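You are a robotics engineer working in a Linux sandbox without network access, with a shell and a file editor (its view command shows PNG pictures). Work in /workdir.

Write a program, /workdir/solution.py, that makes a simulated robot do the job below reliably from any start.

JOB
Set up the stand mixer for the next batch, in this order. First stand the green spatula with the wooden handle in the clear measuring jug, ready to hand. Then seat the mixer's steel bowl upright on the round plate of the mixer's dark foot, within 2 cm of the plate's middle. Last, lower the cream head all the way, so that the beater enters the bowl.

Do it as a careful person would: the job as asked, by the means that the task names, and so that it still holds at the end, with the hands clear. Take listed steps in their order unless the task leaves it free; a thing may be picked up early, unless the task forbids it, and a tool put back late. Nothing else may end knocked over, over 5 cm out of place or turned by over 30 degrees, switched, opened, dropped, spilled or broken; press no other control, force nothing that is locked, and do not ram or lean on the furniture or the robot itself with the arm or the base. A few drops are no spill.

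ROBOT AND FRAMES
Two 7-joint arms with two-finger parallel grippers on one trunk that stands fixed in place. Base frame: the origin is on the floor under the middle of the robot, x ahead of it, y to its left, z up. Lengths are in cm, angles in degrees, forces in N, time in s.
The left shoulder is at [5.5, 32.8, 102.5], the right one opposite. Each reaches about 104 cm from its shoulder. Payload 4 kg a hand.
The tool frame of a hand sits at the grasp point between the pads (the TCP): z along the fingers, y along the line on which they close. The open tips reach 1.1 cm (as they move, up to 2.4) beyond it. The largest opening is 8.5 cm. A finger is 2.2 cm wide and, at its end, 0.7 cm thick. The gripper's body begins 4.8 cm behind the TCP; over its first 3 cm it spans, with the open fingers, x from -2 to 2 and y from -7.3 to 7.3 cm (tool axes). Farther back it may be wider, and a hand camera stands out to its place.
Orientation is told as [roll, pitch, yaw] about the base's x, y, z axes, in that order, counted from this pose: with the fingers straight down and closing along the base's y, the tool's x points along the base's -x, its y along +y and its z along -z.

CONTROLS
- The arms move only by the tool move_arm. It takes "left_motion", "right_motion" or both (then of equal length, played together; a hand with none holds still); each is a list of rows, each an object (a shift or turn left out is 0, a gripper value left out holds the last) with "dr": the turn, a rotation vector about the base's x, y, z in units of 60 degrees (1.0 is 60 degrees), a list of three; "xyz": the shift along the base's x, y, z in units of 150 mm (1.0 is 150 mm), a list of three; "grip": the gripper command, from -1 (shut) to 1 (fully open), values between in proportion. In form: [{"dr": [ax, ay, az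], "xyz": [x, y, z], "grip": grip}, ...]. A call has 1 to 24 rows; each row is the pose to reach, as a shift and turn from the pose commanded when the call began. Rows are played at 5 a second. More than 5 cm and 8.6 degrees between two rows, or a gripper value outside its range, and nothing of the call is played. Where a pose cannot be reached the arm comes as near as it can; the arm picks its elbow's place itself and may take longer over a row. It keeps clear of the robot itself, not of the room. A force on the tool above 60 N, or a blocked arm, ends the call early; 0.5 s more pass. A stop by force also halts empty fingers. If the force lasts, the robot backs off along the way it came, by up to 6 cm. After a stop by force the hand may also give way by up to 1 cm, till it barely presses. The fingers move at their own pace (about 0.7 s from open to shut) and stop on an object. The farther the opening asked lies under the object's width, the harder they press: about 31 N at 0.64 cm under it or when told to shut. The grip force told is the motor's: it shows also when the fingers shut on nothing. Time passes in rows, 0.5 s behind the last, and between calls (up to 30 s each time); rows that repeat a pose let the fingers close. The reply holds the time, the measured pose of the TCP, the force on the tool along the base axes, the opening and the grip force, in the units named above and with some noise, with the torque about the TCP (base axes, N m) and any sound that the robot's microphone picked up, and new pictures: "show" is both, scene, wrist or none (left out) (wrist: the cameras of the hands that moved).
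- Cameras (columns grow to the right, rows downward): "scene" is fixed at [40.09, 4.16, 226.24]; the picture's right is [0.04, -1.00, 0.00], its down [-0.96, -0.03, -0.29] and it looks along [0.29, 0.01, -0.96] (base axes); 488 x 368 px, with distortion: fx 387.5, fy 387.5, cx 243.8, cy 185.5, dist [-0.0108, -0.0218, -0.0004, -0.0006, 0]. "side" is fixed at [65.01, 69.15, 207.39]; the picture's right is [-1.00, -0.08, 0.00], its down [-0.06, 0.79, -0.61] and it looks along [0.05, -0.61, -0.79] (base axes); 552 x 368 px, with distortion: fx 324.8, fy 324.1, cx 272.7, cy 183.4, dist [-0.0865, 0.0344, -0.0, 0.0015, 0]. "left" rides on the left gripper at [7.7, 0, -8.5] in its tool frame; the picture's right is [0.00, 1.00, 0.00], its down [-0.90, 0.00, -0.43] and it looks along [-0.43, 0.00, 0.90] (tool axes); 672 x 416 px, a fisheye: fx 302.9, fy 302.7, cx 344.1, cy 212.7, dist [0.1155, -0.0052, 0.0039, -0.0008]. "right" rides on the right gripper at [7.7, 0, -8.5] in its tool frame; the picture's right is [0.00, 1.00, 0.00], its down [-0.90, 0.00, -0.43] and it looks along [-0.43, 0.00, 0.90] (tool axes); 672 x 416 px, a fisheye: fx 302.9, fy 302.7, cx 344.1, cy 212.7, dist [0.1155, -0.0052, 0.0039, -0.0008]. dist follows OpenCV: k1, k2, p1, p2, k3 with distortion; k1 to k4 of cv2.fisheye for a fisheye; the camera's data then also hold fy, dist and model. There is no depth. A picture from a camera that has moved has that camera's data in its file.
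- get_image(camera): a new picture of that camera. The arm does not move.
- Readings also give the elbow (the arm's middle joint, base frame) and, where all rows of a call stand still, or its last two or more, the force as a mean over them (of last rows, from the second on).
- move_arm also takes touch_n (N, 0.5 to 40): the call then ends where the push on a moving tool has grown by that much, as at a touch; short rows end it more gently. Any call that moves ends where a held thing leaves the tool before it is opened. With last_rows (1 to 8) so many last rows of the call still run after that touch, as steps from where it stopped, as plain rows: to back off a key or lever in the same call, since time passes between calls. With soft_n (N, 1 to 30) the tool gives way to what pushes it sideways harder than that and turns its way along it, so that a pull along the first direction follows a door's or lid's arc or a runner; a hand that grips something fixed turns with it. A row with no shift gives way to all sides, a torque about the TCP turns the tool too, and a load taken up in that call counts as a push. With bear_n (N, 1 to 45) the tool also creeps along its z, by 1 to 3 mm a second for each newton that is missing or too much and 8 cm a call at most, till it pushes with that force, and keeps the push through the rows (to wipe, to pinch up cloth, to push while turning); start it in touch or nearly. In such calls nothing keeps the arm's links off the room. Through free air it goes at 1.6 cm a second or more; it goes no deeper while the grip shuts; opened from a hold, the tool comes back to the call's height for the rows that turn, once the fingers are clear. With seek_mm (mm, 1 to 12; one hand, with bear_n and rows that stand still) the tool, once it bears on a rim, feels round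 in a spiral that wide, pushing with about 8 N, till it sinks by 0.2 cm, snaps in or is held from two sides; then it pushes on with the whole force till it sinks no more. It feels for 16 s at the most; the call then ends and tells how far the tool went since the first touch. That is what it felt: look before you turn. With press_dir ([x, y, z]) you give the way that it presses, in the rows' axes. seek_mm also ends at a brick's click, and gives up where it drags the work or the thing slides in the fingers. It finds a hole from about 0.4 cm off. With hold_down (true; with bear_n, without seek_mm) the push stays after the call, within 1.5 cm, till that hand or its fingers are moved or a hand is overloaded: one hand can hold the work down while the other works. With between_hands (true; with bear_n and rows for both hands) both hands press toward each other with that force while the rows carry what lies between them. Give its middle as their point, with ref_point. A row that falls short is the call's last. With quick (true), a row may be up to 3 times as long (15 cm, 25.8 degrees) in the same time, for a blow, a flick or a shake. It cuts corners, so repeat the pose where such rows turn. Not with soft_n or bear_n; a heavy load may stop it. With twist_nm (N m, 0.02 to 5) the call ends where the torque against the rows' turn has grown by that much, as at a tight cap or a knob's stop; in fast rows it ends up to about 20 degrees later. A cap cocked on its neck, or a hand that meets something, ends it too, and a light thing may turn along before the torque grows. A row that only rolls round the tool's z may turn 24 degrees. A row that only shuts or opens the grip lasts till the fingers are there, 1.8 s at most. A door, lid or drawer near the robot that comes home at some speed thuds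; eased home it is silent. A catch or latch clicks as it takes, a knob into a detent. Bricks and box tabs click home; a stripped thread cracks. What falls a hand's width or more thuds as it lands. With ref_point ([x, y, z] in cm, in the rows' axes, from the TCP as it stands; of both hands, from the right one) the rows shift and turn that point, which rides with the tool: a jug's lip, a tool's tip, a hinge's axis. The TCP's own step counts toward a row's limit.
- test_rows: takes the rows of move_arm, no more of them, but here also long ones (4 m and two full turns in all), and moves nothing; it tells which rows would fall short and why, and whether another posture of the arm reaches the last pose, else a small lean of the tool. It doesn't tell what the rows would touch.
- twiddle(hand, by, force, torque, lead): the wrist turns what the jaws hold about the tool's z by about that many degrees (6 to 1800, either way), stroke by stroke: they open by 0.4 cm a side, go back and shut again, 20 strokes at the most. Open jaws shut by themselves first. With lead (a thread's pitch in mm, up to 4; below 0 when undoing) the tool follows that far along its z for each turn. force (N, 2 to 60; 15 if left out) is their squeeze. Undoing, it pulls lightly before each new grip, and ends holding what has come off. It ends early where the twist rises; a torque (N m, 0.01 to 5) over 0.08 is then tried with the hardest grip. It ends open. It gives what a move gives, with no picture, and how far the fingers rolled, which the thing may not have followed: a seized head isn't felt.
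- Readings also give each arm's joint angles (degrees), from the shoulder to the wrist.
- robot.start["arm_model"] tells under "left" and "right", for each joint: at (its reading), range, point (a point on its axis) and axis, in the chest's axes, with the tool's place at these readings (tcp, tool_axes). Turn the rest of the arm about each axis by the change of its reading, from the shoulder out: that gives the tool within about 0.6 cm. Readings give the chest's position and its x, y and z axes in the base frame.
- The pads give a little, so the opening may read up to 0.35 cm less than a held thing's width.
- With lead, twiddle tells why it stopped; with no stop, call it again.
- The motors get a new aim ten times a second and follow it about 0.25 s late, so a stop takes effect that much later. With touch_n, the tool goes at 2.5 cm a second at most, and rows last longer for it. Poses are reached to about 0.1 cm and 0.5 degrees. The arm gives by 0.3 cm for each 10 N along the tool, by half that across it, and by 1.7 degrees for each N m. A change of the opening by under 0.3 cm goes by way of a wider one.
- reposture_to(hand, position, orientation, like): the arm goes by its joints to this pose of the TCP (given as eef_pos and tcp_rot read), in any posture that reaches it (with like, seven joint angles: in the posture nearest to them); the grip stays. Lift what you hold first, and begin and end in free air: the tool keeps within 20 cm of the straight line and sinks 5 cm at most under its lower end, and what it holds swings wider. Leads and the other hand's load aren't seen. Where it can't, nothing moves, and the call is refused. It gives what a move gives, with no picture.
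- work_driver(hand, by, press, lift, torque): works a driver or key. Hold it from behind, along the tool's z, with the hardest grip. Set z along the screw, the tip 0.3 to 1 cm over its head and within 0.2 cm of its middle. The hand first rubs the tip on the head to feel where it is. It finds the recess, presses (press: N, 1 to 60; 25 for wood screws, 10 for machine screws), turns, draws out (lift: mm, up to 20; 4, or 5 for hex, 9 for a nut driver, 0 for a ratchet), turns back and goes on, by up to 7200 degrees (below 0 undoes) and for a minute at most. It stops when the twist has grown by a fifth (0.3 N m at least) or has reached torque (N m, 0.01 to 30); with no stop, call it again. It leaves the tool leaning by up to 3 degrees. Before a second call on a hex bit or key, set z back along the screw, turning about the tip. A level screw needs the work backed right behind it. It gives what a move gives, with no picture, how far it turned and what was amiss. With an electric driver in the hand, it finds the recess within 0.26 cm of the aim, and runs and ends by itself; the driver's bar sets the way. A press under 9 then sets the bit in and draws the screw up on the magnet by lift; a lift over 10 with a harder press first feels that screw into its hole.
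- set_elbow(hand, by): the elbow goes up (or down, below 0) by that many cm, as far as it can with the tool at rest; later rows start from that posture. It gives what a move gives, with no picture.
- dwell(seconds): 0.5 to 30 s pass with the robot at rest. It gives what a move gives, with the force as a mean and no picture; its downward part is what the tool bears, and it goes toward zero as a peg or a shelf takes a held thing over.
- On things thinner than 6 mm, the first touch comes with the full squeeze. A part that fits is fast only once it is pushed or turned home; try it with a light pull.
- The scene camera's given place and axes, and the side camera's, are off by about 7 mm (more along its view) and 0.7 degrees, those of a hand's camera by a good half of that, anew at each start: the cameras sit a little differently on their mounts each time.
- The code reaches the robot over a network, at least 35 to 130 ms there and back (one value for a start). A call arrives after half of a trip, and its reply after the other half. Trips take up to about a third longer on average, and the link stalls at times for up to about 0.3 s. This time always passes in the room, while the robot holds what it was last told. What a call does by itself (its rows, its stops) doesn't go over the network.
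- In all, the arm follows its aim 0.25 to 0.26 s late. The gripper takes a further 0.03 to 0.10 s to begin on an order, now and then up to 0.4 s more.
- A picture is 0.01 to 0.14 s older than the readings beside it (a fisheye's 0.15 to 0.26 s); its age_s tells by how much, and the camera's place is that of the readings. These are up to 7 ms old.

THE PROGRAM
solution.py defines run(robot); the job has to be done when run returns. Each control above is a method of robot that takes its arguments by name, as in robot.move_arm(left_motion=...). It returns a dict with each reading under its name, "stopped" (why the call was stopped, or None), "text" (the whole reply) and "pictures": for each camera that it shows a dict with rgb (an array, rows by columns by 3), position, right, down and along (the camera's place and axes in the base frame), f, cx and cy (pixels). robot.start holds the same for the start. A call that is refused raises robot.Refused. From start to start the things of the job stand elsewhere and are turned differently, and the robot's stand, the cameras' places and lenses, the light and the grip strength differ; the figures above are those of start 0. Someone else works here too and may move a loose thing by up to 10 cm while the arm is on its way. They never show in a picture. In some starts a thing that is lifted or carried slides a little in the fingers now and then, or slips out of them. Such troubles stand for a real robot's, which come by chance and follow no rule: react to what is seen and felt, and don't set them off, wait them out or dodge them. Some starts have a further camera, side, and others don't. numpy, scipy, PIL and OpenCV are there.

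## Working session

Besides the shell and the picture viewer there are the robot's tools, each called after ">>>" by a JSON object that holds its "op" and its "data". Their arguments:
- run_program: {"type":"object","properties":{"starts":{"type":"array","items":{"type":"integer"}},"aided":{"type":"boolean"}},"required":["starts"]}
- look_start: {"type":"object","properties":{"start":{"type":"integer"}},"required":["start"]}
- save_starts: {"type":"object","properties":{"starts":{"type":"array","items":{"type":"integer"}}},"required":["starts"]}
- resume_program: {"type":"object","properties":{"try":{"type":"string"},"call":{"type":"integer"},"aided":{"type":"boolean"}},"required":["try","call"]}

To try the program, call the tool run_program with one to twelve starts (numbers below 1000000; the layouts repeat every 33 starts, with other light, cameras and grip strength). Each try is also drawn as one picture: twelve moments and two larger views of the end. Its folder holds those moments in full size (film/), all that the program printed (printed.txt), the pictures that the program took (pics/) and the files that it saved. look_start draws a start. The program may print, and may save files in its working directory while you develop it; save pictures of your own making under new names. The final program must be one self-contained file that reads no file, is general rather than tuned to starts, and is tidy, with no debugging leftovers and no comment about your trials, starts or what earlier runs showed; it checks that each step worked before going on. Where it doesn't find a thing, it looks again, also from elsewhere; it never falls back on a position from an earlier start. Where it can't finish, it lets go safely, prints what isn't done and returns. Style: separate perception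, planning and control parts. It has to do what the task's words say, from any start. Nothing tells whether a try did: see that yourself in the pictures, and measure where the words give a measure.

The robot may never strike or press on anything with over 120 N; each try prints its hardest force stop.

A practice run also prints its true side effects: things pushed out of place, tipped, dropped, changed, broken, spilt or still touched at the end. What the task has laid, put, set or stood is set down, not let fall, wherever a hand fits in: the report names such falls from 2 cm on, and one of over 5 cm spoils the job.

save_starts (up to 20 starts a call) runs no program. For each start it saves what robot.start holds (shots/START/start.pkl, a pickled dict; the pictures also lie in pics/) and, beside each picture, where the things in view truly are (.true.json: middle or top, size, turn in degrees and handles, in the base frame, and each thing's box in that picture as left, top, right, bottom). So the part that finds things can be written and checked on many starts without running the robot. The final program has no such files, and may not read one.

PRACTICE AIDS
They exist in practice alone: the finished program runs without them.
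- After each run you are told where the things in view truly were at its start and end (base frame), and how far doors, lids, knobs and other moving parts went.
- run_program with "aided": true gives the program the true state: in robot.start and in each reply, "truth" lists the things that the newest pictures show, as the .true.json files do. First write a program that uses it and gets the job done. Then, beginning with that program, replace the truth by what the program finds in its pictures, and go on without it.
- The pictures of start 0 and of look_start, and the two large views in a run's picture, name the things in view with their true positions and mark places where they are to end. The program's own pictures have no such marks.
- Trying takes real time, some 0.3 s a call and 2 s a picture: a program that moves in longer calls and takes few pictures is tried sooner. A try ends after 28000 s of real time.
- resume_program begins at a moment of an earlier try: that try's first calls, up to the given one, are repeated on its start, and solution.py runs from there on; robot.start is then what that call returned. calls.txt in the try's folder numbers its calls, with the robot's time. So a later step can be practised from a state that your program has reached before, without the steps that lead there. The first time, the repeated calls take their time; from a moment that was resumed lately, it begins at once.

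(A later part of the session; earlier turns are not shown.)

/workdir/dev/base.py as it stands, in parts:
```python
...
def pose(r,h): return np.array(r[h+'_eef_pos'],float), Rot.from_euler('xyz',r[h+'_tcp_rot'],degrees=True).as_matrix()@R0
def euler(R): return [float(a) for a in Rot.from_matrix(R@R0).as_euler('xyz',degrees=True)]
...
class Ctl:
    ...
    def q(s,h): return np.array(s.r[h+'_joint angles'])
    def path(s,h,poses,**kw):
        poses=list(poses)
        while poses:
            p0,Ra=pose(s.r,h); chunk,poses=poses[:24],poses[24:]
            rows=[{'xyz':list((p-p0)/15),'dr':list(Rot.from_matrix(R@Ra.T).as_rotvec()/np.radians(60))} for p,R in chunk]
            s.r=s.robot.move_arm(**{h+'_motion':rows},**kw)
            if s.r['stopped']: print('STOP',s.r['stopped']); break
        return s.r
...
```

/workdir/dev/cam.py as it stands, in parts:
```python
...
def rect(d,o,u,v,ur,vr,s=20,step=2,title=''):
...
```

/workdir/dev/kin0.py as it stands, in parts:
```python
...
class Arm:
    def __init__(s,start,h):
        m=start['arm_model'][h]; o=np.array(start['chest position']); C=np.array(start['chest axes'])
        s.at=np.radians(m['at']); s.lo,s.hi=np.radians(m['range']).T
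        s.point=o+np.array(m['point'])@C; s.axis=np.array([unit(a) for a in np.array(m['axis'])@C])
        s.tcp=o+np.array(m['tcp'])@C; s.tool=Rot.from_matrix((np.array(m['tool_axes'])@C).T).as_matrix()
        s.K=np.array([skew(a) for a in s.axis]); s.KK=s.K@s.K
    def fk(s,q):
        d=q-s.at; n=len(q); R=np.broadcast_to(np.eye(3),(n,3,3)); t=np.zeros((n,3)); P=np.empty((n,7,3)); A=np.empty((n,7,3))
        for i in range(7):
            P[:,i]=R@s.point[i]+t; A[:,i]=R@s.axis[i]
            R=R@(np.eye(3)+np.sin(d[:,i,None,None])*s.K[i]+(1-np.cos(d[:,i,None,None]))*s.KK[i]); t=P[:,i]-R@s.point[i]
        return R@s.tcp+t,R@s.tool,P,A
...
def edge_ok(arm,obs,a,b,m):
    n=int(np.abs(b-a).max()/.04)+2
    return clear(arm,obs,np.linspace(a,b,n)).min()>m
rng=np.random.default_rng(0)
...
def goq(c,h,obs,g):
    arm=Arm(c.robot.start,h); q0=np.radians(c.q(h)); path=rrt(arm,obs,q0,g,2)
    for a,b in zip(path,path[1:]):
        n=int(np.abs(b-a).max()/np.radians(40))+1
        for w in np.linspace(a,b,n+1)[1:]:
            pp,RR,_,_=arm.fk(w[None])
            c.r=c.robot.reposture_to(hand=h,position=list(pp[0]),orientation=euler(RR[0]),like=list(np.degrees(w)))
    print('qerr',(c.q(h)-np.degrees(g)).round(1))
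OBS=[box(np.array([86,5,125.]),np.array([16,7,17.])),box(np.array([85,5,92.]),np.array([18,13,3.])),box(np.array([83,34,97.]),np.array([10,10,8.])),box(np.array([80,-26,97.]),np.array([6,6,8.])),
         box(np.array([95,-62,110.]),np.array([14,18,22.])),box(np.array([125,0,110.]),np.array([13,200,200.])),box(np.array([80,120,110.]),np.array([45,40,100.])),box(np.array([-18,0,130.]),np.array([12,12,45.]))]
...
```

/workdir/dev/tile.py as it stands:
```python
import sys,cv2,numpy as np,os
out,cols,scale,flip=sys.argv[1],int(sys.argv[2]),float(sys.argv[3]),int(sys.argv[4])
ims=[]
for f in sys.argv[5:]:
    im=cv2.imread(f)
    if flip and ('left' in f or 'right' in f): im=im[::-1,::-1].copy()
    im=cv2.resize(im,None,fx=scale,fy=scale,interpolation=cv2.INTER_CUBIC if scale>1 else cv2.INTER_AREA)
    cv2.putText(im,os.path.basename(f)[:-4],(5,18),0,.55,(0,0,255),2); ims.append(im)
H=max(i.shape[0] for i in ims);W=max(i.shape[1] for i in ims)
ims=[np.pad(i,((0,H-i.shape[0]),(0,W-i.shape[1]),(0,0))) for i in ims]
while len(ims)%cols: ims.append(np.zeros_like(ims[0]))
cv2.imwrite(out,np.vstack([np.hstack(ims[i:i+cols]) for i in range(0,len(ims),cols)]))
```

```bash
cd /workdir; sed -e 's/ q \[[^]]*\] elb \[[^]]*\]//' -e "s/'name': 'mixer bowl', //; s/'size': [^]]*\], //" runs/006_start0/printed.txt | cut -c1-200 | head -62; cd runs/006_start0/pics; ls *.png | tr '\n' ' '
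```

```text
no ik [ 52.  -9. 113.]
bestq [-11.  44. -51.  54.  67.  87. -78.] [ -3.  42. -64.  55.  64.  78. -51.] margin 30.0 elbow 130.0
qerr [ 1.2 -1.1  4.2 -0.  -3.2 -1.8  0.8]
empty left t 10.9 p [ 72.81  37.09 110.27] rot [0.2, 35.0, -129.9] F [0.7, 0.6, 0.8] T [0.02, 0.01, 0.01] open 4.23 0.0
at left t 14.7 p [ 75.58  40.79 103.74] rot [0.1, 35.0, -129.9] F [-0.3, 0.1, 0.2] T [0.0, 0.0, -0.01] open 4.23 0.0
[{'centre': [83.3, 34.3, 97.5], 'yaw': 0.0, 'tilt': 0, 'foot_top_z': [90.0, 105.0], 'handles': [[94.5, 34.3, 100.0]]}]
shut left t 18.9 p [ 75.58  40.73 103.75] rot [0.1, 35.1, -130.0] F [-0.6, -0.7, -0.4] T [0.04, -0.07, -0.06] open 0.57 31.1
[{'centre': [84.9, 35.0, 97.5], 'yaw': 8.0, 'tilt': 0, 'foot_top_z': [90.0, 105.0], 'handles': [[96.0, 36.6, 100.0]]}]
lifted left t 24.3 p [ 76.01  40.54 110.73] rot [-0.6, 34.9, -130.2] F [-0.1, -0.5, -6.4] T [0.36, 0.43, -0.01] open 0.68 30.8
[{'centre': [85.0, 34.8, 103.8], 'yaw': 7.0, 'tilt': 3, 'foot_top_z': [95.4, 112.2], 'handles': [[96.2, 36.1, 105.8]]}]
lifted left t 30.0 p [ 76.01  40.54 110.73] rot [-0.6, 34.9, -130.2] F [0.8, -0.4, -5.6] T [0.32, 0.43, 0.02] open 0.68 30.4
[{'centre': [85.0, 34.8, 103.8], 'yaw': 7.0, 'tilt': 3, 'foot_top_z': [95.4, 112.2], 'handles': [[96.2, 36.1, 105.8]]}]
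over left t 39.1 p [ 77.06  14.8  110.72] rot [-0.1, 35.0, -175.1] F [-0.1, 0.4, -6.4] T [0.58, 0.05, 0.0] open 0.71 30.7
[{'centre': [79.2, 4.5, 103.5], 'yaw': -39.0, 'tilt': 5, 'foot_top_z': [94.8, 112.3], 'handles': [[87.9, -2.6, 105.4]]}]
down left t 41.5 p [ 77.12  14.85 110.19] rot [-0.1, 35.0, -175.1] F [0.4, 1.2, -5.2] T [0.53, 0.07, 0.04] open 0.71 31.3
down left t 44.5 p [ 77.11  14.83 109.62] rot [-0.1, 35.0, -175.1] F [0.2, 1.7, -5.8] T [0.54, 0.07, 0.02] open 0.71 30.7
down left t 46.7 p [ 77.13  14.77 109.12] rot [-0.1, 35.0, -175.1] F [0.0, -0.6, -6.6] T [0.57, 0.01, 0.0] open 0.71 30.5
down left t 49.7 p [ 77.1   14.84 108.63] rot [0.1, 35.0, -175.0] F [-0.3, -0.3, -5.2] T [0.44, 0.09, -0.07] open 0.71 30.5
down left t 52.7 p [ 77.1   14.72 108.16] rot [-0.1, 35.0, -175.0] F [0.4, 0.0, -4.9] T [0.5, 0.1, -0.01] open 0.65 30.4
down left t 54.9 p [ 76.99  14.8  107.86] rot [0.4, 35.0, -174.7] F [1.0, 2.5, 2.3] T [0.29, 0.12, 0.01] open 0.61 30.5
[{'centre': [79.6, 4.2, 101.6], 'yaw': -36.0, 'tilt': 0, 'foot_top_z': [94.0, 109.1], 'handles': [[88.6, -2.5, 104.1]]}]
open left t 59.9 p [ 76.97  14.81 107.84] rot [0.7, 34.9, -174.5] F [1.4, -0.2, 0.8] T [0.01, 0.01, 0.02] open 4.26 0.0
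[{'centre': [79.6, 4.2, 101.6], 'yaw': -36.0, 'tilt': 0, 'foot_top_z': [94.0, 109.1], 'handles': [[88.6, -2.4, 104.0]]}]
  hop 45 deg dt 3.1 qerr [ 2.3 -0.9  3.4  0.1 -2.1 -0.3  1.8] perr 0.03 None
  hop 44 deg dt 3.0 qerr [ 0.3 -0.9  1.1  0.1 -5.9 -0.7  5.1] perr 0.05 None
REFUSED it found no way there; nothing moved [-64.  54. -81. 109.  86. -39. -28.] [-79.1  28.  -78.4 102.5  44.3   5.4 -62.9]
bestq [  9.  40. -83.  46. -70. -75.  35.] [ -2.  45. -78. 101. -53. -84. -16.] margin 29.0 elbow 131.0
qerr [-0.1 -1.3  3.7  0.2 -3.4  1.9 -0.5]
at left t 87.7 p [ 81.79   4.93 140.11] rot [75.0, 0.1, -89.6] F [-0.4, -0.2, -0.4] T [0.0, 0.03, -0.01] open 2.6 0.1
shut left t 91.6 p [ 81.77   4.94 140.11] rot [75.0, 0.7, -89.8] F [-0.4, 0.0, 0.2] T [0.37, -0.03, -0.11] open 1.09 31.1
arc left t 93.3 p [ 79.76   4.93 138.87] rot [75.7, 0.2, -90.2] F [3.7, -0.4, 2.0] T [0.71, -0.1, 0.02] open 1.13 30.8
  still left t 94.5 p [ 79.71   4.93 138.85] rot [75.6, 0.2, -90.2] F [3.1, -0.9, 0.5] T [0.67, -0.09, 0.03] open 1.13 30.5
[45.4]
arc left t 96.3 p [ 77.42   4.95 137.2 ] rot [75.8, 0.3, -89.7] F [3.5, -1.7, 0.0] T [0.61, -0.05, 0.04] open 1.13 31.0
  still left t 97.3 p [ 77.4    4.95 137.18] rot [75.8, 0.3, -89.7] F [2.8, -1.8, -0.1] T [0.61, -0.08, 0.01] open 1.13 30.8
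[40.0]
arc left t 99.0 p [ 75.35   4.98 135.38] rot [76.6, 0.0, -90.3] F [3.7, -3.6, -0.8] T [0.56, -0.07, 0.06] open 1.13 30.8
  still left t 100.1 p [ 75.33   4.98 135.36] rot [76.6, 0.0, -90.3] F [2.8, -2.9, 0.6] T [0.56, -0.09, 0.07] open 1.13 30.8
[35.0]
arc left t 101.8 p [ 73.56   4.96 133.51] rot [76.9, -0.3, -90.0] F [2.6, -3.2, -1.4] T [0.7, -0.12, 0.01] open 1.13 31.3
  still left t 102.8 p [ 73.54   4.96 133.49] rot [77.0, -0.2, -90.1] F [1.7, -3.0, 0.2] T [0.62, -0.07, 0.05] open 1.13 31.1
[30.2]
arc left t 104.5 p [ 71.97   4.97 131.5 ] rot [77.6, -0.2, -90.0] F [2.2, -3.5, 1.0] T [0.61, -0.07, 0.01] open 1.13 31.1
  still left t 105.6 p [ 71.94   4.97 131.45] rot [77.6, -0.2, -90.0] F [1.9, -3.6, 0.7] T [0.61, -0.06, 0.03] open 1.13 30.9
[25.4]
arc left t 107.3 p [ 70.4    4.96 129.19] rot [78.1, -0.2, -90.2] F [-0.2, -2.5, 1.4] T [0.35, -0.15, -0.02] open 1.09 30.9
  still left t 108.4 p [ 70.39   4.96 129.17] rot [78.0, -0.2, -90.2] F [-0.5, -2.5, 0.7] T [0.37, -0.11, -0.01] open 1.09 30.4
[20.2]
arc left t 110.1 p [ 69.14   4.98 126.82] rot [78.8, -0.2, -89.8] F [-0.7, -2.7, 0.9] T [0.31, -0.18, -0.02] open 1.09 31.0
  still left t 111.2 p [ 69.12   4.98 126.78] rot [78.7, -0.2, -89.8] F [-0.1, -3.7, 0.2] T [0.28, -0.13, -0.01] open 1.09 30.7
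[15.2]
arc left t 112.9 p [ 68.06   4.97 124.26] rot [79.2, -0.2, -90.2] F [-0.9, -5.2, 0.5] T [0.16, -0.11, -0.01] open 1.09 31.0
  still left t 114.0 p [ 68.05   4.97 124.23] rot [79.1, -0.2, -90.2] F [-0.3, -4.6, 0.2] T [0.09, -0.12, -0.04] open 1.09 31.2
[10.0]
arc left t 115.7 p [ 67.3    4.98 121.69] rot [79.2, -0.4, -90.2] F [-2.0, -2.9, 1.2] T [0.07, -0.1, -0.02] open 1.09 30.8
  still left t 116.8 p [ 67.24   4.99 121.62] rot [79.3, -0.4, -90.2] F [-3.1, -4.1, -0.4] T [0.15, -0.08, -0.1] open 1.09 30.4
[4.9]
arc left t 118.5 p [ 66.72   4.97 119.19] rot [79.8, -0.2, -90.0] F [-3.7, -3.1, 1.2] T [-0.2, -0.11, -0.14] open 1.09 30.9
  still left t 119.6 p [ 66.71   4.97 119.16] rot [79.8, -0.2, -90.0] F [-5.2, -3.7, 0.7] T [-0.17, -0.09, -0.14] open 1.09 30.6
[0.2]
arc left t 120.5 p [ 66.7    4.98 119.05] rot [80.3, -0.2, -90.0] F [0.0, -6.5, 8.1] T [-0.12, -0.05, -0.08] open 1.09 30.5
  still left t 121.6 p [ 66.7    4.98 119.05] rot [80.4, -0.2, -90.0] F [-1.1, -5.0, 8.9] T [-0.13, -0.03, -0.08] open 1.09 30.5
000_left.png 000_right.png 000_scene.png 000_side.png 008_left.png 010_left.png 014_left.png 018_left.png 019_right.png 022_left.png 027_left.png 028_right.png 044_left.png 048_left.png 050_left.png 051_right.png 064_left.png 068_left.png 069_right.png 072_left.png 076_right.png 079_right.png 083_right.png 086_right.png 090_right.png 093_right.png 097_right.png 100_right.png 104_right.png 107_right.png 110_right.png 114_right.png 115_left.png 119_left.png 120_right.png 
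```

```bash
cd /workdir; cd runs/006_start0/pics; python ../../../dev/tile.py ../../../dev/t.png 2 1.1 0 008_left.png 014_left.png 027_left.png 050_left.png 064_left.png 072_left.png 119_left.png 120_right.png; cd /workdir
cat > dev/ex5.py <<'E'
def run(robot):
    c=Ctl(robot); obs=OBS; arm=Arm(robot.start,'right')
    def hop(w,like=True,msg=''):
        pp,RR,_,_=arm.fk(np.radians(w)[None]); qa=c.q('right')
        try:
            c.r=robot.reposture_to(hand='right',position=list(pp[0]),orientation=euler(RR[0]),**({'like':[float(x) for x in w]} if like else {})); print(msg,'ok',np.round(w),(c.q('right')-w).round(1),pp[0].round(),np.round(euler(RR[0]))); return True
        except robot.Refused as ex:
            print(msg,'REFUSED',np.round(w),pp[0].round(),np.round(euler(RR[0])))
            p0,Ra=pose(c.r,'right'); print('    ',robot.test_rows(right_motion=[{'xyz':list((pp[0]-p0)/15),'dr':list(Rot.from_matrix(RR[0]@Ra.T).as_rotvec()/np.radians(60))}])['text'][:300])
    a=np.array([-79.1,28,-78.4,102.5,44.3,5.4,-62.9]); b=np.array([-64,54,-81,109,86,-39,-28.])
    goq(c,'right',obs,np.radians(a)); hop(b)
    for t in (.25,.5,.75,1): hop(a+(b-a)*t,msg='part')
    hop(b,False,'nolike')
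    lo=np.array([-100,10,-110,60,-90,-80,-100]);hi=np.array([-30,60,-30,125,90,80,100]); n=0
    while n<45:
        q0=c.q('right'); w=np.clip(q0+rng.uniform(-35,35,7),lo,hi)
        if edge_ok(arm,obs,np.radians(q0),np.radians(w),10) and arm.fk(np.radians(w)[None])[0][0,1]<-5: hop(w,msg='rand from %s'%q0.round()); n+=1
E
cat dev/base.py dev/kin0.py dev/ex5.py > solution.py
```

```text
(no output)
```

View /workdir/dev/t.png

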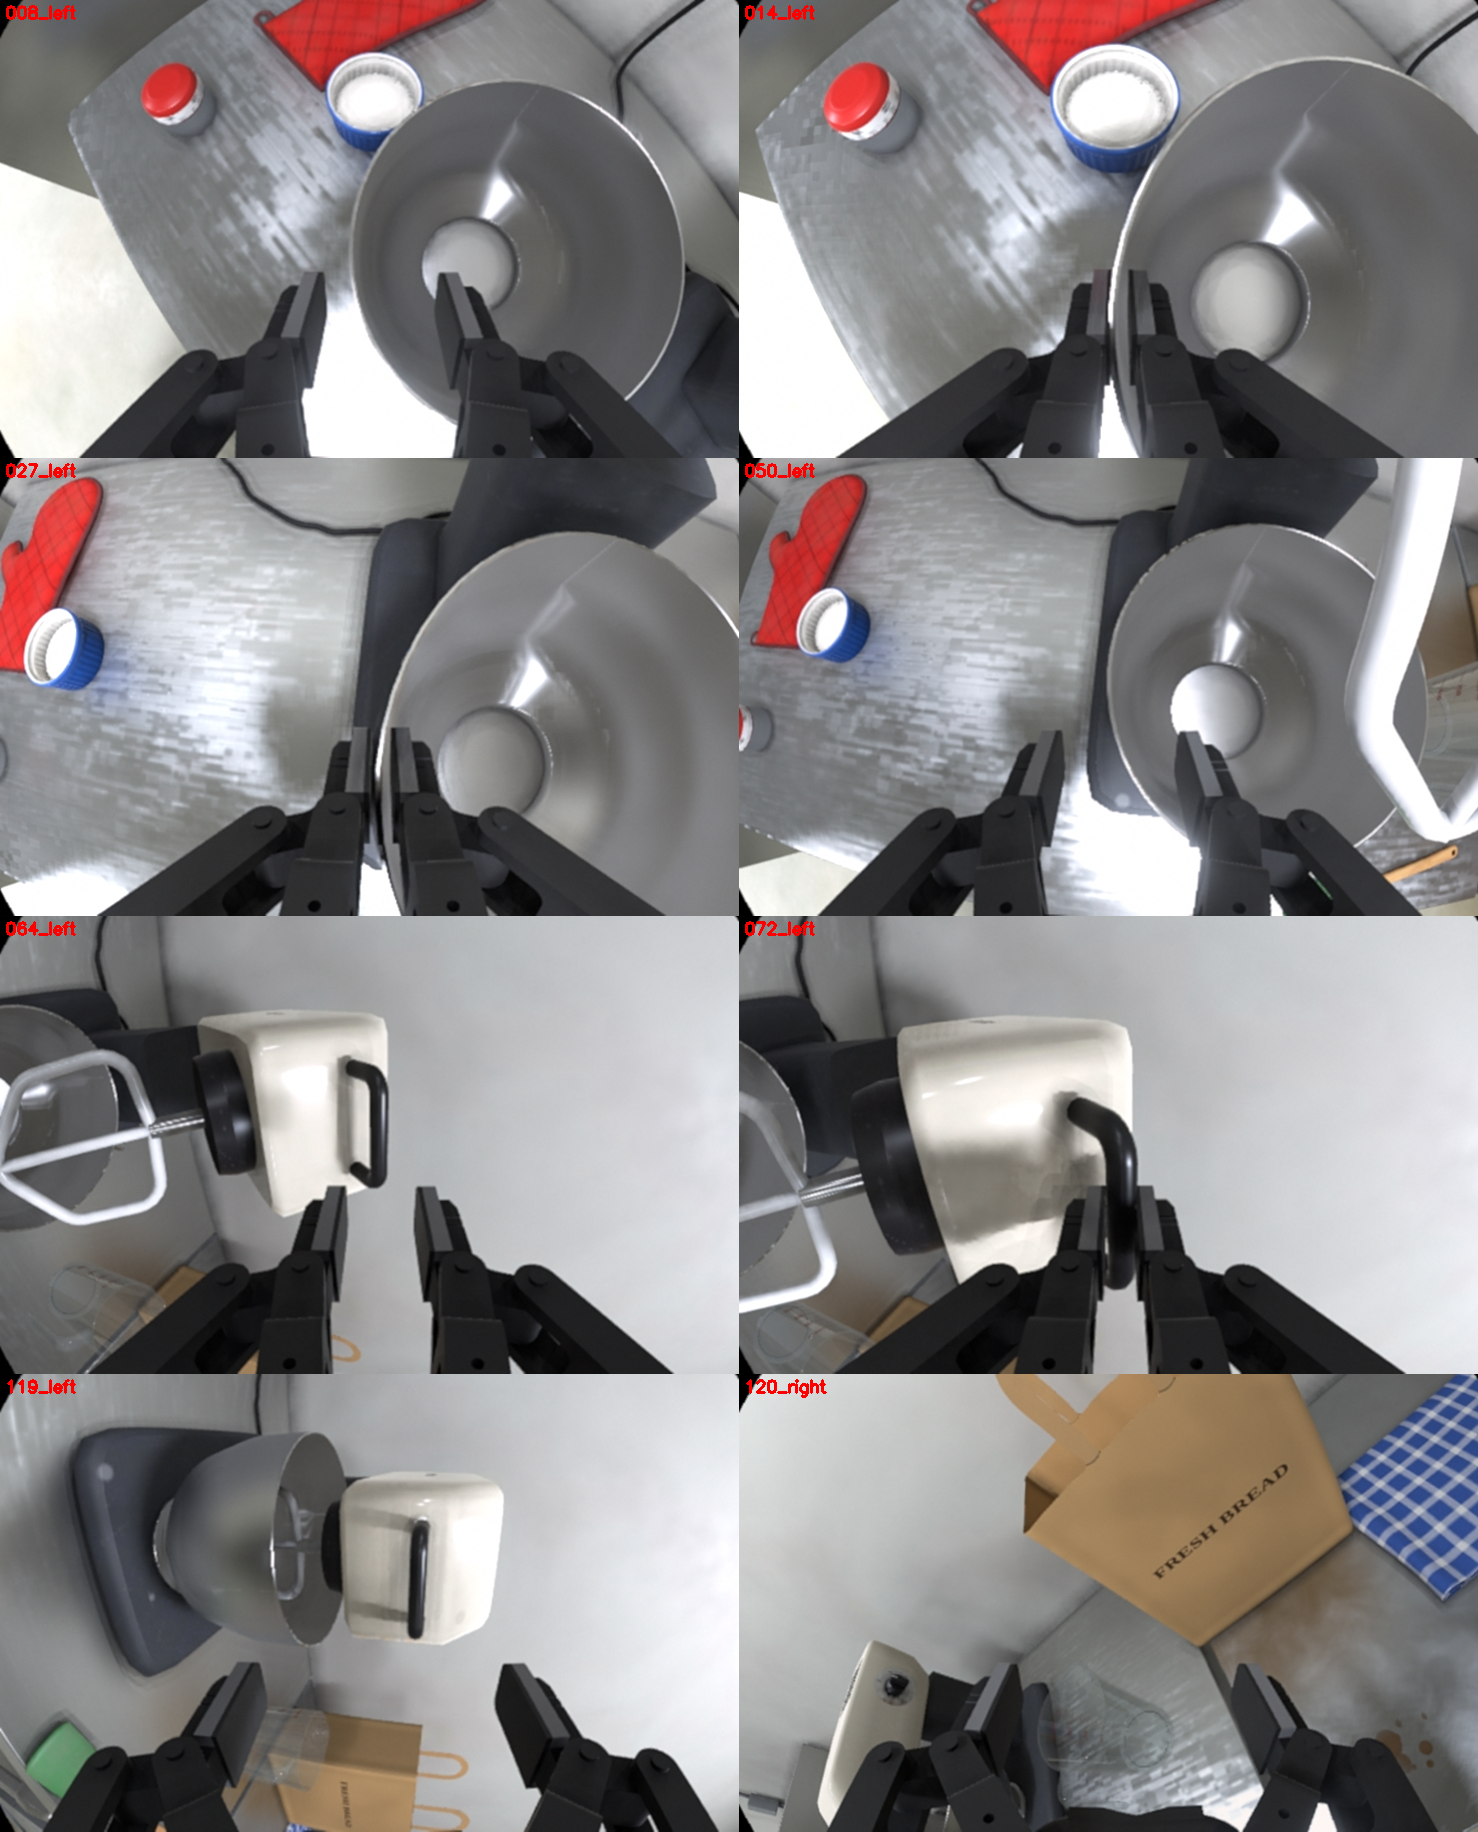

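>>> {"op": "run_program", "data": {"starts": [0], "aided": true}}

```text
start 0: the program ran to its end; ended at 115 s after 57 calls; force stops 0; side effects: none; picture: runs/007_start0/film.png
truly, at the start (base frame, cm): silicone spatula middle [59.8, -18.5, 90.6], turned 102.0 degrees; jug top [79.9, -25.9, 90.4], turned 155.0 degrees; mixer bowl middle [83.3, 34.3, 97.5], turned 0.0 degrees; stand mixer middle [84.7, 5.0, 101.2], turned -90.0 degrees; stand mixer head middle [94.3, 5.0, 126.2], turned to 50.0 degrees (shut 0.0, open 50.0)
truly, at the end (base frame, cm): silicone spatula middle [59.8, -18.5, 90.6], turned 102.0 degrees; jug top [79.9, -25.9, 90.4], turned 155.0 degrees; mixer bowl middle [83.3, 34.3, 97.5], turned 0.0 degrees; stand mixer middle [84.7, 5.0, 101.2], turned -90.0 degrees; stand mixer head middle [94.3, 5.0, 126.2], turned to 50.0 degrees (shut 0.0, open 50.0)
truly, parts that move: stand mixer head turns from 0 (shut) to 50 (open) degrees: 50 at the start, 50 to 50 on the way, 50 at the end; stand mixer beater turns from 0 (shut) to 180 (open) degrees: 0 at the start, 0 to 0 on the way, 0 at the end; stand mixer speed dial turns from 0 (shut) to 120 (open) degrees: 0 at the start, 0 to 0 on the way, 0 at the end; top grey unit drawer slides from 0 (shut) to 475 (open) mm: 0 at the start, 0 to 0 on the way, 0 at the end
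68.  60.  89. -80. 100.] [ 2.  -0.5  3.2 -0.2 -1.2 -0.8  0. ] [ 38.  -8. 165.] [-114.  -53. -163.]
rand from [-58.  10. -64.  60.  88. -81. 100.] ok [-45.  38. -42.  60.  90. -80.  95.] [ 0.8 -0.2  1.7  0.  -1.3 -0.8  0.4] [ 65. -30. 148.] [ 179.  -66. -110.]
rand from [-44.  38. -40.  60.  89. -81.  95.] ok [-52.  17. -30.  60.  54. -80. 100.] [ 1.1 -0.2  2.  -0.4 -0.4 -0.3 -0.6] [ 50. -35. 173.] [-161.  -41. -142.]
rand from [-50.  17. -28.  60.  54. -80.  99.] ok [-67.  40. -51.  66.  86. -65. 100.] [ 0.8 -0.4  1.8 -0.  -1.1 -1.1  0. ] [ 67. -53. 148.] [ 164.  -59. -124.]
rand from [-66.  40. -49.  66.  85. -66. 100.] ok [-64.  21. -30.  60.  90. -64. 100.] [ 1.2 -0.4  2.1  0.2 -1.1 -0.4  0.4] [ 63. -51. 156.] [-133.  -69.  158.]
rand from [-63.  20. -28.  60.  89. -64. 100.] ok [-45.  10. -30.  60.  90. -51. 100.] [-0.7  0.3 -1.1 -0.3  0.5  0.1  0. ] [ 62. -29. 165.] [-128.  -61.  161.]
rand from [-45.  10. -31.  60.  90. -50. 100.] ok [-30.  12. -34.  60.  72. -37. 100.] [-0.9  0.3 -1.4 -0.1  0.5  0.1 -0.1] [ 63. -20. 171.] [-176.  -59. -144.]
rand from [-31.  12. -35.  60.  72. -37. 100.] ok [-48.  10. -30.  84.  84. -46. 100.] [ 2.5 -0.2  3.2  0.1 -0.8 -0.7  0.2] [ 68. -34. 146.] [-173.  -84. -160.]
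rand from [-45.  10. -27.  84.  84. -46. 100.] REFUSED [-66.  19. -30.  92.  62. -73. 100.] [ 61. -51. 147.] [ 145.  -55. -115.]
     every row is in reach
rand from [-45.  10. -27.  84.  84. -46. 100.] ok [-30.  10. -41.  68.  74. -41. 100.] [ 2.9 -0.2  4.1 -0.1 -0.6 -1.1 -0.5] [ 59. -10. 165.] [-176.  -65. -133.]
rand from [-27.  10. -37.  68.  73. -42. 100.] ok [-37.  19. -30.  72.  65. -34. 100.] [ 0.   0.2  0.3 -0.1  0.2 -0.4 -0.4] [ 75. -36. 152.] [ 136.  -64. -112.]
rand from [-37.  20. -30.  72.  66. -34. 100.] ok [-48.  10. -30.  80.  73. -42. 100.] [ 3.5 -0.4  4.3  0.3 -1.1 -0.7  0.3] [ 68. -37. 153.] [ 160.  -74. -138.]
rand from [-45.  10. -26.  81.  72. -43. 100.] ok [-30.  10. -30.  60.  90. -12.  84.] [-0.4  0.2 -0.7 -0.3  2.2  0.1 -1.9] [ 69. -32. 167.] [ 163.  -67. -151.]
rand from [-30.  10. -31.  60.  92. -12.  82.] ok [-65.  10. -53.  93.  90.  20.  89.] [ 2.8 -0.7  3.8  0.3  0.1 -1.3 -0.9] [ 65. -61. 133.] [ 26. -78. -58.]
rand from [-62.   9. -49.  93.  90.  19.  88.] ok [-43.  17. -61. 108.  89.  54. 100.] [ 2.  -1.1  3.4 -0.  -1.  -2.   0.3] [ 61. -46. 115.] [-35. -54.   4.]
rand from [-41.  16. -58. 108.  88.  52. 100.] ok [-61.  10. -30. 102.  80.  60. 100.] [-1.2  0.2 -1.5 -0.3 -0.   0.4  0.4] [ 33. -82. 121.] [-41. -59. -49.]
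```

```bash
cd /workdir; head -9 runs/007_start0/printed.txt | cut -c1-220; grep -A1 REFUSED runs/007_start0/printed.txt | cut -c1-200
```

```text
qerr [ 0.5 -0.8  1.1  0.  -4.8 -0.6  4. ]
 REFUSED [-64.  54. -81. 109.  86. -39. -28.] [ 61. -21. 127.] [178.  74.  53.]
     every row is in reach
part ok [-75.  34. -79. 104.  55.  -6. -54.] [-0.1  0.7 -0.9 -0.1 -5.9  0.9  6.4] [ 69. -40. 122.] [-69.  53. 122.]
part ok [-72.  41. -80. 106.  65. -17. -45.] [-0.   0.6 -0.9 -0.2 -0.8  1.1  1.2] [ 69. -33. 123.] [-83.  65. 124.]
part ok [-68.  48. -80. 107.  76. -28. -37.] [ 0.1  0.2 -0.1  0.1 -0.6  0.   0.9] [ 66. -27. 125.] [-119.   76.  103.]
part ok [-64.  54. -81. 109.  86. -39. -28.] [ 0.  -0.3  0.3  0.  -0.1 -0.4  0. ] [ 61. -21. 127.] [178.  74.  53.]
nolike ok [-64.  54. -81. 109.  86. -39. -28.] [  4.2 -12.1  16.    0.   -5.1 -16.2  -3.4] [ 61. -21. 127.] [178.  74.  53.]
rand from [-60.  42. -65. 109.  81. -55. -31.] ok [-44.  19. -40. 112.  67. -61. -64.] [ 0.3 -0.1  0.4 -0.1  0.1 -0.1  0.2] [ 62. -18. 129.] [-110.   64.  119.]
 REFUSED [-64.  54. -81. 109.  86. -39. -28.] [ 61. -21. 127.] [178.  74.  53.]
     every row is in reach
--
rand from [-58.  10. -28.  60.  63. -24.  34.] REFUSED [-70.  41. -49.  61.  30. -48.  61.] [ 61. -84. 157.] [141.  19. -97.]
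     every row is in reach
--
rand from [-45.  10. -27.  84.  84. -46. 100.] REFUSED [-66.  19. -30.  92.  62. -73. 100.] [ 61. -51. 147.] [ 145.  -55. -115.]
     every row is in reach
```

```bash
cd /workdir; cat > src/10_geometry.py <<'E'
"""Set up the stand mixer: spatula into the jug, bowl onto the plate, head down.

The file has five parts: geometry, the shapes of the things, perception, planning and control;
the job at the end ties them together. Lengths are in cm and angles in radians. A pose is a
4 x 4 matrix in the base frame, and most helpers also take stacks of poses.
"""
import itertools
import warnings
from dataclasses import dataclass, field, replace
from functools import cached_property

import cv2
import numpy as np
from scipy import ndimage, optimize
from scipy.spatial import ConvexHull
from scipy.spatial.transform import Rotation

# ======================================================================================
# Geometry
# ======================================================================================

DEG = np.pi / 180
EX, EY, EZ = np.eye(3)
HANDS = ("left", "right")
inv = np.linalg.inv


def norm(v):
    return np.linalg.norm(v, axis=-1)


def unit(v):
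    return v / (norm(v)[..., None] + 1e-12)


def vec(x, y, z):
    return np.stack(np.broadcast_arrays(x, y, z), -1).astype(float)


def heading(angle):
    return vec(np.cos(angle), np.sin(angle), 0)


def bearing(v):
    return np.arctan2(v[..., 1], v[..., 0])


def wrapped(angle):
    return (angle + np.pi) % (2 * np.pi) - np.pi


def shift(v):
    v = np.asarray(v, float)
    pose = np.tile(np.eye(4), v.shape[:-1] + (1, 1))
    pose[..., :3, 3] = v
    return pose


def spin(rotvec):
    rotvec = np.asarray(rotvec, float)
    pose = shift(np.zeros_like(rotvec))
    pose[..., :3, :3] = Rotation.from_rotvec(rotvec.reshape(-1, 3)).as_matrix().reshape(
        rotvec.shape[:-1] + (3, 3))
    return pose


def about(axis, angle):
    return spin(np.multiply.outer(angle, axis))


def frame(place, z, x):
    """The pose at `place` whose z axis is `z` and whose x axis leans toward `x`."""
    place, z, x = np.broadcast_arrays(place, unit(z), x)
    y = unit(np.cross(z, x))
    pose = shift(place)
    pose[..., :3, :3] = np.stack([np.cross(y, z), y, z], -1)
    return pose


def origin(pose):
    return pose[..., :3, 3]


def yaw_of(pose):
    return bearing(pose[..., :3, 0])


def carry(pose, points):
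    """Points of a pose's own frame, in the outer frame."""
    points = np.asarray(points, float)
    if points.ndim == 1:
        return pose[..., :3, :3] @ points + origin(pose)
    return points @ np.swapaxes(pose[..., :3, :3], -1, -2) + origin(pose)[..., None, :]


def difference(start, goal):
    """The shift and the rotation vector that take one pose to another, in the outer axes."""
    turn = goal[..., :3, :3] @ np.swapaxes(start[..., :3, :3], -1, -2)
    rotvec = Rotation.from_matrix(turn.reshape(-1, 3, 3)).as_rotvec()
    return origin(goal) - origin(start), rotvec.reshape(turn.shape[:-1])


def nudged(pose, move, rotvec):
    """The pose shifted, and turned about its own origin, in the outer axes."""
    return shift(origin(pose) + move) @ spin(rotvec) @ shift(-origin(pose)) @ pose


def apart(a, b):
    """The distance between two places, seen from above."""
    return norm((a - b)[..., :2])


def grid(*axes):
    """Every combination of the given values, as one flat array for each axis."""
    return [a.ravel() for a in np.meshgrid(*axes, indexing="ij")]


def circle(radius, height, count=48):
    return heading(np.linspace(0, 2 * np.pi, count + 1)) * radius + EZ * height
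E
cat > src/20_shapes.py <<'E'


# ======================================================================================
# Shapes of the things
# ======================================================================================

WORKTOP = 90.0

# Mixer: the origin is on the worktop under the plate's middle, x points to the column.
PLATE_RADIUS, PLATE_TOP = 5.4, 4.05
HINGE = vec(20.4, 0, 23.2)
HEAD_RAISED = 50 * DEG
# Head: the origin is on the hinge, with the mixer's axes when it is down.
BAR = vec(-30.2, 0, 5.6)
BAR_HALF = 3.2

# Bowl and jug: the origin is under the middle, x points to the handle.
BOWL_RADIUS, BOWL_HEIGHT = 9.9, 15.0
JUG_RADIUS, JUG_HEIGHT = 5.75, 14.5
JUG_RING, JUG_FLOOR = 3.95, 0.4

# Spatula: the origin is in its middle, x points to the blade's tip, z out of its flat side.
SPATULA_HALF, SPATULA_MID = 13.3, 0.65
SPATULA_TIP = EX * SPATULA_HALF


def standing(x, y, yaw=0.0, height=0.0):
    """The pose of a thing that stands level on, or `height` over, the worktop."""
    return shift(vec(x, y, WORKTOP + height)) @ about(EZ, yaw)


def head_pose(mixer, angle):
    return mixer @ shift(HINGE) @ about(EY, angle)


@dataclass
class Scene:
    """What is known of the workplace. None stands for a thing that hasn't been found."""
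    mixer: np.ndarray = None
    head_angle: float = HEAD_RAISED
    bowl: np.ndarray = None
    jug: np.ndarray = None
    jug_handles: np.ndarray = field(default_factory=lambda: np.arange(0, 360, 20) * DEG)
    spatula: np.ndarray = None
    bag: np.ndarray = None
    edge: np.ndarray = None     # on the worktop's front edge, x pointing across the worktop
E
cat > src/40_kinematics.py <<'E'


# ======================================================================================
# Planning: the arms and the room
# ======================================================================================

OPEN = 8.5
LENS = vec(7.7, 0, -8.5)
LENS_TILT = 25.5 * DEG


def finger_reach(opening):
    """How far the fingertips stand out beyond the TCP."""
    return 2.4 - 1.3 * (opening / OPEN) ** 2


def hand_balls(opening):
    """Balls (x, y, z, radius) that cover the pads, and the rest of the hand, in the tool frame."""
    half, tip = opening / 2, finger_reach(opening)
    pads = [(x, side * (half + 0.35), tip - back, 0.6)
            for side in (-1, 1) for x in (-0.6, 0.6) for back in (0.55, 2.0, 3.2)]
    body = [(0, 0, -8.8, 2.8), (0, 0, -12, 4.2), (0, 0, -16.5, 4.2), (0, 0, -21, 4.2), (0, 0, -26, 4.8),
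            (-4.2, 0, -10.5, 3.1), (8, 0, -10, 2.4), (5.3, 0, -11.5, 1.7)]
    for side in (-1, 1):
        body += [(0, side * (half + 1.3), tip - 5.0, 1.6), (0, side * (half / 2 + 3.4), -6.9, 1.9),
                 (0, side * 4.9, -9.8, 2.1), (5.6, side * 2.6, -16, 2.8)]
    return np.array(pads), np.array(body)


class Arm:
    """The kinematics of one arm, for many postures at a time."""

    LINK_RADII = np.array([5.5, 5.5, 5.5, 6.5, 5.5, 5.0, 4.5, 5.5])

    def __init__(self, start, hand):
        model = start["arm_model"][hand]
        chest, axes = np.array(start["chest position"]), np.array(start["chest axes"])
        self.hand = hand
        self.reading = np.radians(model["at"])
        self.low, self.high = np.radians(model["range"]).T.copy()
        self.low[3] = 12 * DEG      # a straight elbow leaves nothing for corrections
        self.points = chest + np.array(model["point"]) @ axes
        self.axes = unit(np.array(model["axis"]) @ axes)
        self.cross = np.array([np.cross(np.eye(3), axis) for axis in self.axes])
        tool_axes = np.array(model["tool_axes"]) @ axes
        self.tool = frame(chest + np.array(model["tcp"]) @ axes, tool_axes[2], tool_axes[0])
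        self.shoulder = self.points[1] * [1, 1, 0] + EZ * chest[2]

    def forward(self, q):
        """Tool poses, and a point on each joint's axis with that axis."""
        turn, move = np.tile(np.eye(3), (len(q), 1, 1)), np.zeros((len(q), 3))
        points, axes = np.empty((2, len(q), 7, 3))
        for i, cross in enumerate(self.cross):
            angle = (q[:, i] - self.reading[i])[:, None, None]
            points[:, i], axes[:, i] = turn @ self.points[i] + move, turn @ self.axes[i]
            turn = turn @ (np.eye(3) + np.sin(angle) * cross + (1 - np.cos(angle)) * (cross @ cross))
            move = points[:, i] - turn @ self.points[i]
        chain = shift(move)
        chain[:, :3, :3] = turn
        return chain @ self.tool, points, axes

    def solve(self, q, goal, rounds):
        """Least-motion steps toward the goal, as the robot's controller takes them.

        Returns the postures and whether each has arrived."""
        for done in range(rounds + 1):
            tool, points, axes = self.forward(q)
            move, rotvec = difference(tool, goal)
            error = np.concatenate([move / 100, rotvec * 0.3], 1)
            if done == rounds:
                return q, norm(error) < 1.5e-3
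            columns = np.concatenate([np.cross(axes, origin(tool)[:, None] - points) / 100, axes * 0.3], 2)
            gram = np.swapaxes(columns, 1, 2) @ columns + 5e-5 * np.eye(6)
            step = (columns @ np.linalg.solve(gram, error[..., None]))[..., 0]
            step /= np.maximum(1, 2 * np.abs(step).max(1, keepdims=True))
            q = np.clip(q + step, self.low + 4 * DEG, self.high - 4 * DEG)

    def slack(self, q):
        return np.minimum(q - self.low, self.high - q).min(-1)

    def links(self, points):
        """Centres of balls along the upper arm and the forearm."""
        part = np.array([0.25, 0.5, 0.75, 1.0])[:, None]
        return np.concatenate([points[:, a, None] * (1 - part) + points[:, b, None] * part
                               for a, b in ((1, 3), (3, 5))], 1)

    def balls(self, q, opening):
        """Balls (x, y, z, radius) that cover the whole arm in one posture."""
        tool, points, _ = self.forward(q[None])
        hand = np.vstack(hand_balls(opening))
        centres = np.vstack([self.shoulder, self.links(points)[0], carry(tool[0], hand[:, :3])])
        return np.c_[centres, np.r_[6.5, self.LINK_RADII, hand[:, 3]]]


def box(pose, low, high, rounding=0.0):
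    """The distance function of a box between two corners in a pose's frame."""
    low, high = np.array(low, float), np.array(high, float)
    back, half = shift(-(low + high) / 2) @ inv(pose), (high - low) / 2 - rounding

    def distance(points):
        out = np.abs(points @ back[:3, :3].T + back[:3, 3]) - half
        x, y, z = out[..., 0], out[..., 1], out[..., 2]
        outside = np.sqrt(np.maximum(x, 0) ** 2 + np.maximum(y, 0) ** 2 + np.maximum(z, 0) ** 2)
        return outside + np.minimum(np.maximum(np.maximum(x, y), z), 0) - rounding
    return distance


def shell(pose, profile):
    """The distance function of a round wall whose profile is a line of (radius, height) points."""
    back, profile = inv(pose), np.array(profile, float)

    def distance(points):
        local = points @ back[:3, :3].T + back[:3, 3]
        r, z = np.hypot(local[..., 0], local[..., 1]), local[..., 2]
        gaps = []
        for (r0, z0), (dr, dz) in zip(profile, np.diff(profile, axis=0)):
            t = np.clip(((r - r0) * dr + (z - z0) * dz) / (dr * dr + dz * dz), 0, 1)
            gaps.append(np.hypot(r - r0 - t * dr, z - z0 - t * dz))
        return np.minimum.reduce(gaps)
    return distance


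def cluster(balls):
    """The distance function of a set of balls."""
    centres, radii = balls[:, :3], balls[:, 3]

    def distance(points):
        square = (points ** 2).sum(-1)[..., None] - 2 * points @ centres.T + (centres ** 2).sum(-1)
        return (np.sqrt(np.maximum(square, 0)) - radii).min(-1)
    return distance


def placed(pose, balls):
    return np.c_[carry(pose, balls[:, :3]), balls[:, 3]]


SPATULA_BALLS = np.array([(x, 0, 0, 1.0) for x in np.arange(-12.4, 4, 2.0)]
                         + [(x, y, 0, 1.0) for x in (5, 7.5, 10, 12.4) for y in (-1.8, 1.8)])
BOWL_BALLS = np.array([(0, 0, 10, 8.4), (12.4, 0, 8, 1.6), (12.4, 0, 11.5, 1.6)]
                      + [(*point, 0.8) for point in circle(9.3, 14.3, 16)[:-1]])


def obstacles(scene, shoulders):
    """(name, distance function) for all that an arm has to keep clear of, itself left aside."""
    found = [("worktop", lambda points: points[..., 2] - WORKTOP),
             ("mast", box(np.eye(4), (-32, -8, 80), (-2, 8, 150))),
             ("mast", box(np.eye(4), (-32, -12, 145), (6, 12, 185)))]
    extents = []
    if scene.mixer is not None:
        head = head_pose(scene.mixer, scene.head_angle)
        found += [("foot", box(scene.mixer, (-11, -11.7, -2), (22.5, 11.7, 4), 1)),
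                  ("column", box(scene.mixer, (11.7, -5.8, 0), (22.5, 5.8, 23), 1)),
                  ("head", box(head, (-27.5, -6.3, 0), (2.7, 6.3, 11.4), 1.2)),
                  ("dial", box(head, (-8, -9, 3), (-2, -5, 8.5))),
                  ("hub", box(head, (-25, -4.5, -2.5), (-16, 4.5, 2), 2)),
                  ("beater", box(head, (-21, -5.8, -14), (-20, 5.8, -5.6), 0.5)),
                  ("beater", box(head, (-21, -2.5, -16.6), (-20, 2.5, 0), 0.5)),
                  ("bar", box(head, (-30.8, -4.1, 5), (-27, 4.1, 6.2), 0.5))]
        extents.append(placed(scene.mixer, np.array([(0, 0, 0, 11), (12, 0, 0, 11), (24.5, 0, 0, 6)])))
    if scene.bowl is not None:
        found += [("bowl", shell(scene.bowl, [(0, 0.5), (4.5, 0.5), (9, 5.5), (BOWL_RADIUS, BOWL_HEIGHT)])),
                  ("bowl handle", box(scene.bowl, (9.5, -1.5, 6), (13.9, 1.5, 13.5), 0.5))]
        extents.append(placed(scene.bowl, np.array([(0, 0, 0, 10.0)])))
    if scene.jug is not None:
        handles = np.array([(*(heading(angle) * 9.6 + EZ * z), 1.9)
                            for angle in scene.jug_handles for z in (4, 8, 11.5)])
        found += [("jug", shell(scene.jug, [(0, 0), (4.6, 0), (JUG_RADIUS + 0.3, JUG_HEIGHT)])),
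                  ("jug handle", cluster(placed(scene.jug, handles)))]
        extents.append(placed(scene.jug, np.array([(0, 0, 0, 6.0)])))
    if scene.spatula is not None:
        found.append(("spatula", box(scene.spatula, (-SPATULA_HALF, -1, -0.7), (3.5, 1, 0.7))))
        found.append(("spatula", box(scene.spatula, (3.5, -2.7, -0.7), (SPATULA_HALF, 2.7, 0.7))))
        extents.append(placed(scene.spatula, SPATULA_BALLS))
    if scene.bag is not None:
        found += [("bag", box(scene.bag, (-8, -14, 0), (8, 14, 31))),
                  ("bag", box(scene.bag, (-9, -7, 28), (9, 7, 42)))]
        extents.append(placed(scene.bag, np.array([(0, 0, 0, 6.0)])))
    if scene.edge is not None and extents:
        # Only the stretch of worktop that the things and the robot span is known to be free.
        local = placed(inv(scene.edge), np.vstack(extents))
        sides = carry(inv(scene.edge), shoulders)[:, 1]
        depth = (local[:, 0] + local[:, 3]).max() + 2
        left = max((local[:, 1] + local[:, 3]).max() + 20, sides.max() + 36)
        right = min((local[:, 1] - local[:, 3]).min() - 20, sides.min() - 36)
        found += [("beyond", box(scene.edge, (depth, -300, -99), (300, 300, 300))),
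                  ("beyond", box(scene.edge, (-18, left, -99), (300, 300, 300))),
                  ("beyond", box(scene.edge, (-18, -300, -99), (300, right, 300)))]
    return found


@dataclass
class Space:
    """The surroundings of one arm during a move, with the state of its hand."""
    arm: Arm
    solids: list
    opening: float = OPEN
    load: np.ndarray = None     # balls in the tool frame; one set, or one for each posture
    touching: tuple = ()        # names of solids that the pads and the load may come up to

    PAD_GAP, HAND_GAP, LINK_GAP = 0.1, 0.6, 2.0

    def gaps(self, q, pick=slice(None)):
        """For each posture, the free room at the pads, around the load and around all the rest."""
        tool, points, _ = self.arm.forward(q)
        pads, body = hand_balls(self.opening)
        load = pads[:1] if self.load is None else self.load if self.load.ndim == 2 else self.load[pick]
        links = self.arm.links(points)
        centres = np.concatenate([carry(tool, pads[:, :3]), carry(tool, load[..., :3]),
                                  carry(tool, body[:, :3]), links], 1)
        first, second = len(pads), len(pads) + load.shape[-2]
        room = np.full(centres.shape[:2], 50.0)
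        for name, distance in self.solids:
            part = slice(second if name in self.touching else 0, None)
            room[:, part] = np.minimum(room[:, part], distance(centres[:, part]))
        own = np.concatenate([np.broadcast_to([self.arm.shoulder - EZ * 8, self.arm.shoulder],
                                              (len(q), 2, 3)), links[:, :2]], 1)
        room[:, :-8] = np.minimum(room[:, :-8], norm(centres[:, :-8, None] - own[:, None]).min(-1) - 8)
        rest = np.r_[body[:, 3] + self.HAND_GAP, Arm.LINK_RADII + self.LINK_GAP]
        low = centres[:, -13:, 2].min(1) - (WORKTOP + 12)    # wrist and arm stay over small clutter
        return np.c_[(room[:, :first] - pads[:, 3]).min(1) - self.PAD_GAP,
                     (room[:, first:second] - load[..., 3]).min(1) - self.PAD_GAP,
                     np.minimum((room[:, second:] - rest).min(1), low)]
E
cat > dev/truth.py <<'E'
def truth_scene(things, start=None):
    t={x['name']:x for x in things}; s=Scene()
    h=t.get('stand mixer head')
    if h:
        ax=np.array(h['axis']); m=t.get('stand mixer')
        yaw=np.arctan2(ax[1],ax[0])-np.pi/2
        d=np.array(h['pivot'])-h['handles'][0]
        if abs(h['now']-50)<2 and m: yaw=(yaw+wrapped(np.radians(m['yaw']+90)-yaw)*.5)
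        p=np.array(h['pivot'])-heading(yaw)*HINGE[0]; s.mixer=standing(p[0],p[1],yaw); s.head_angle=h['now']*DEG
    b=t.get('mixer bowl')
    if b: s.bowl=standing(*b['centre'][:2],b['yaw']*DEG,b['centre'][2]-97.5)
    j=t.get('jug')
    if j: s.jug=standing(*j['top'][:2]); s.jug_handles=np.array([j['yaw']*DEG])
    p=t.get('silicone spatula')
    if p: s.spatula=standing(*p['centre'][:2],p['yaw']*DEG,.65)
    return s
E
cat > dev/room.py <<'E'
import sys,pickle,json; sys.path.insert(0,'dev')
from cam import *
X,Y,Z=np.eye(3)
ims=[]
for s in (0,4,7,10,20,8):
    d=pickle.load(open(f'shots/{s}/start.pkl','rb'))['pictures']
    for c in ('scene','side'):
        ims.append(rect(d[c],[0,0,90],-Y,X,(-100,120),(0,130),3.3,10))
cv2.imwrite('dev/t.png',grid(ims[:8],2))
E
python dev/room.py
```

```text
(no output)
```

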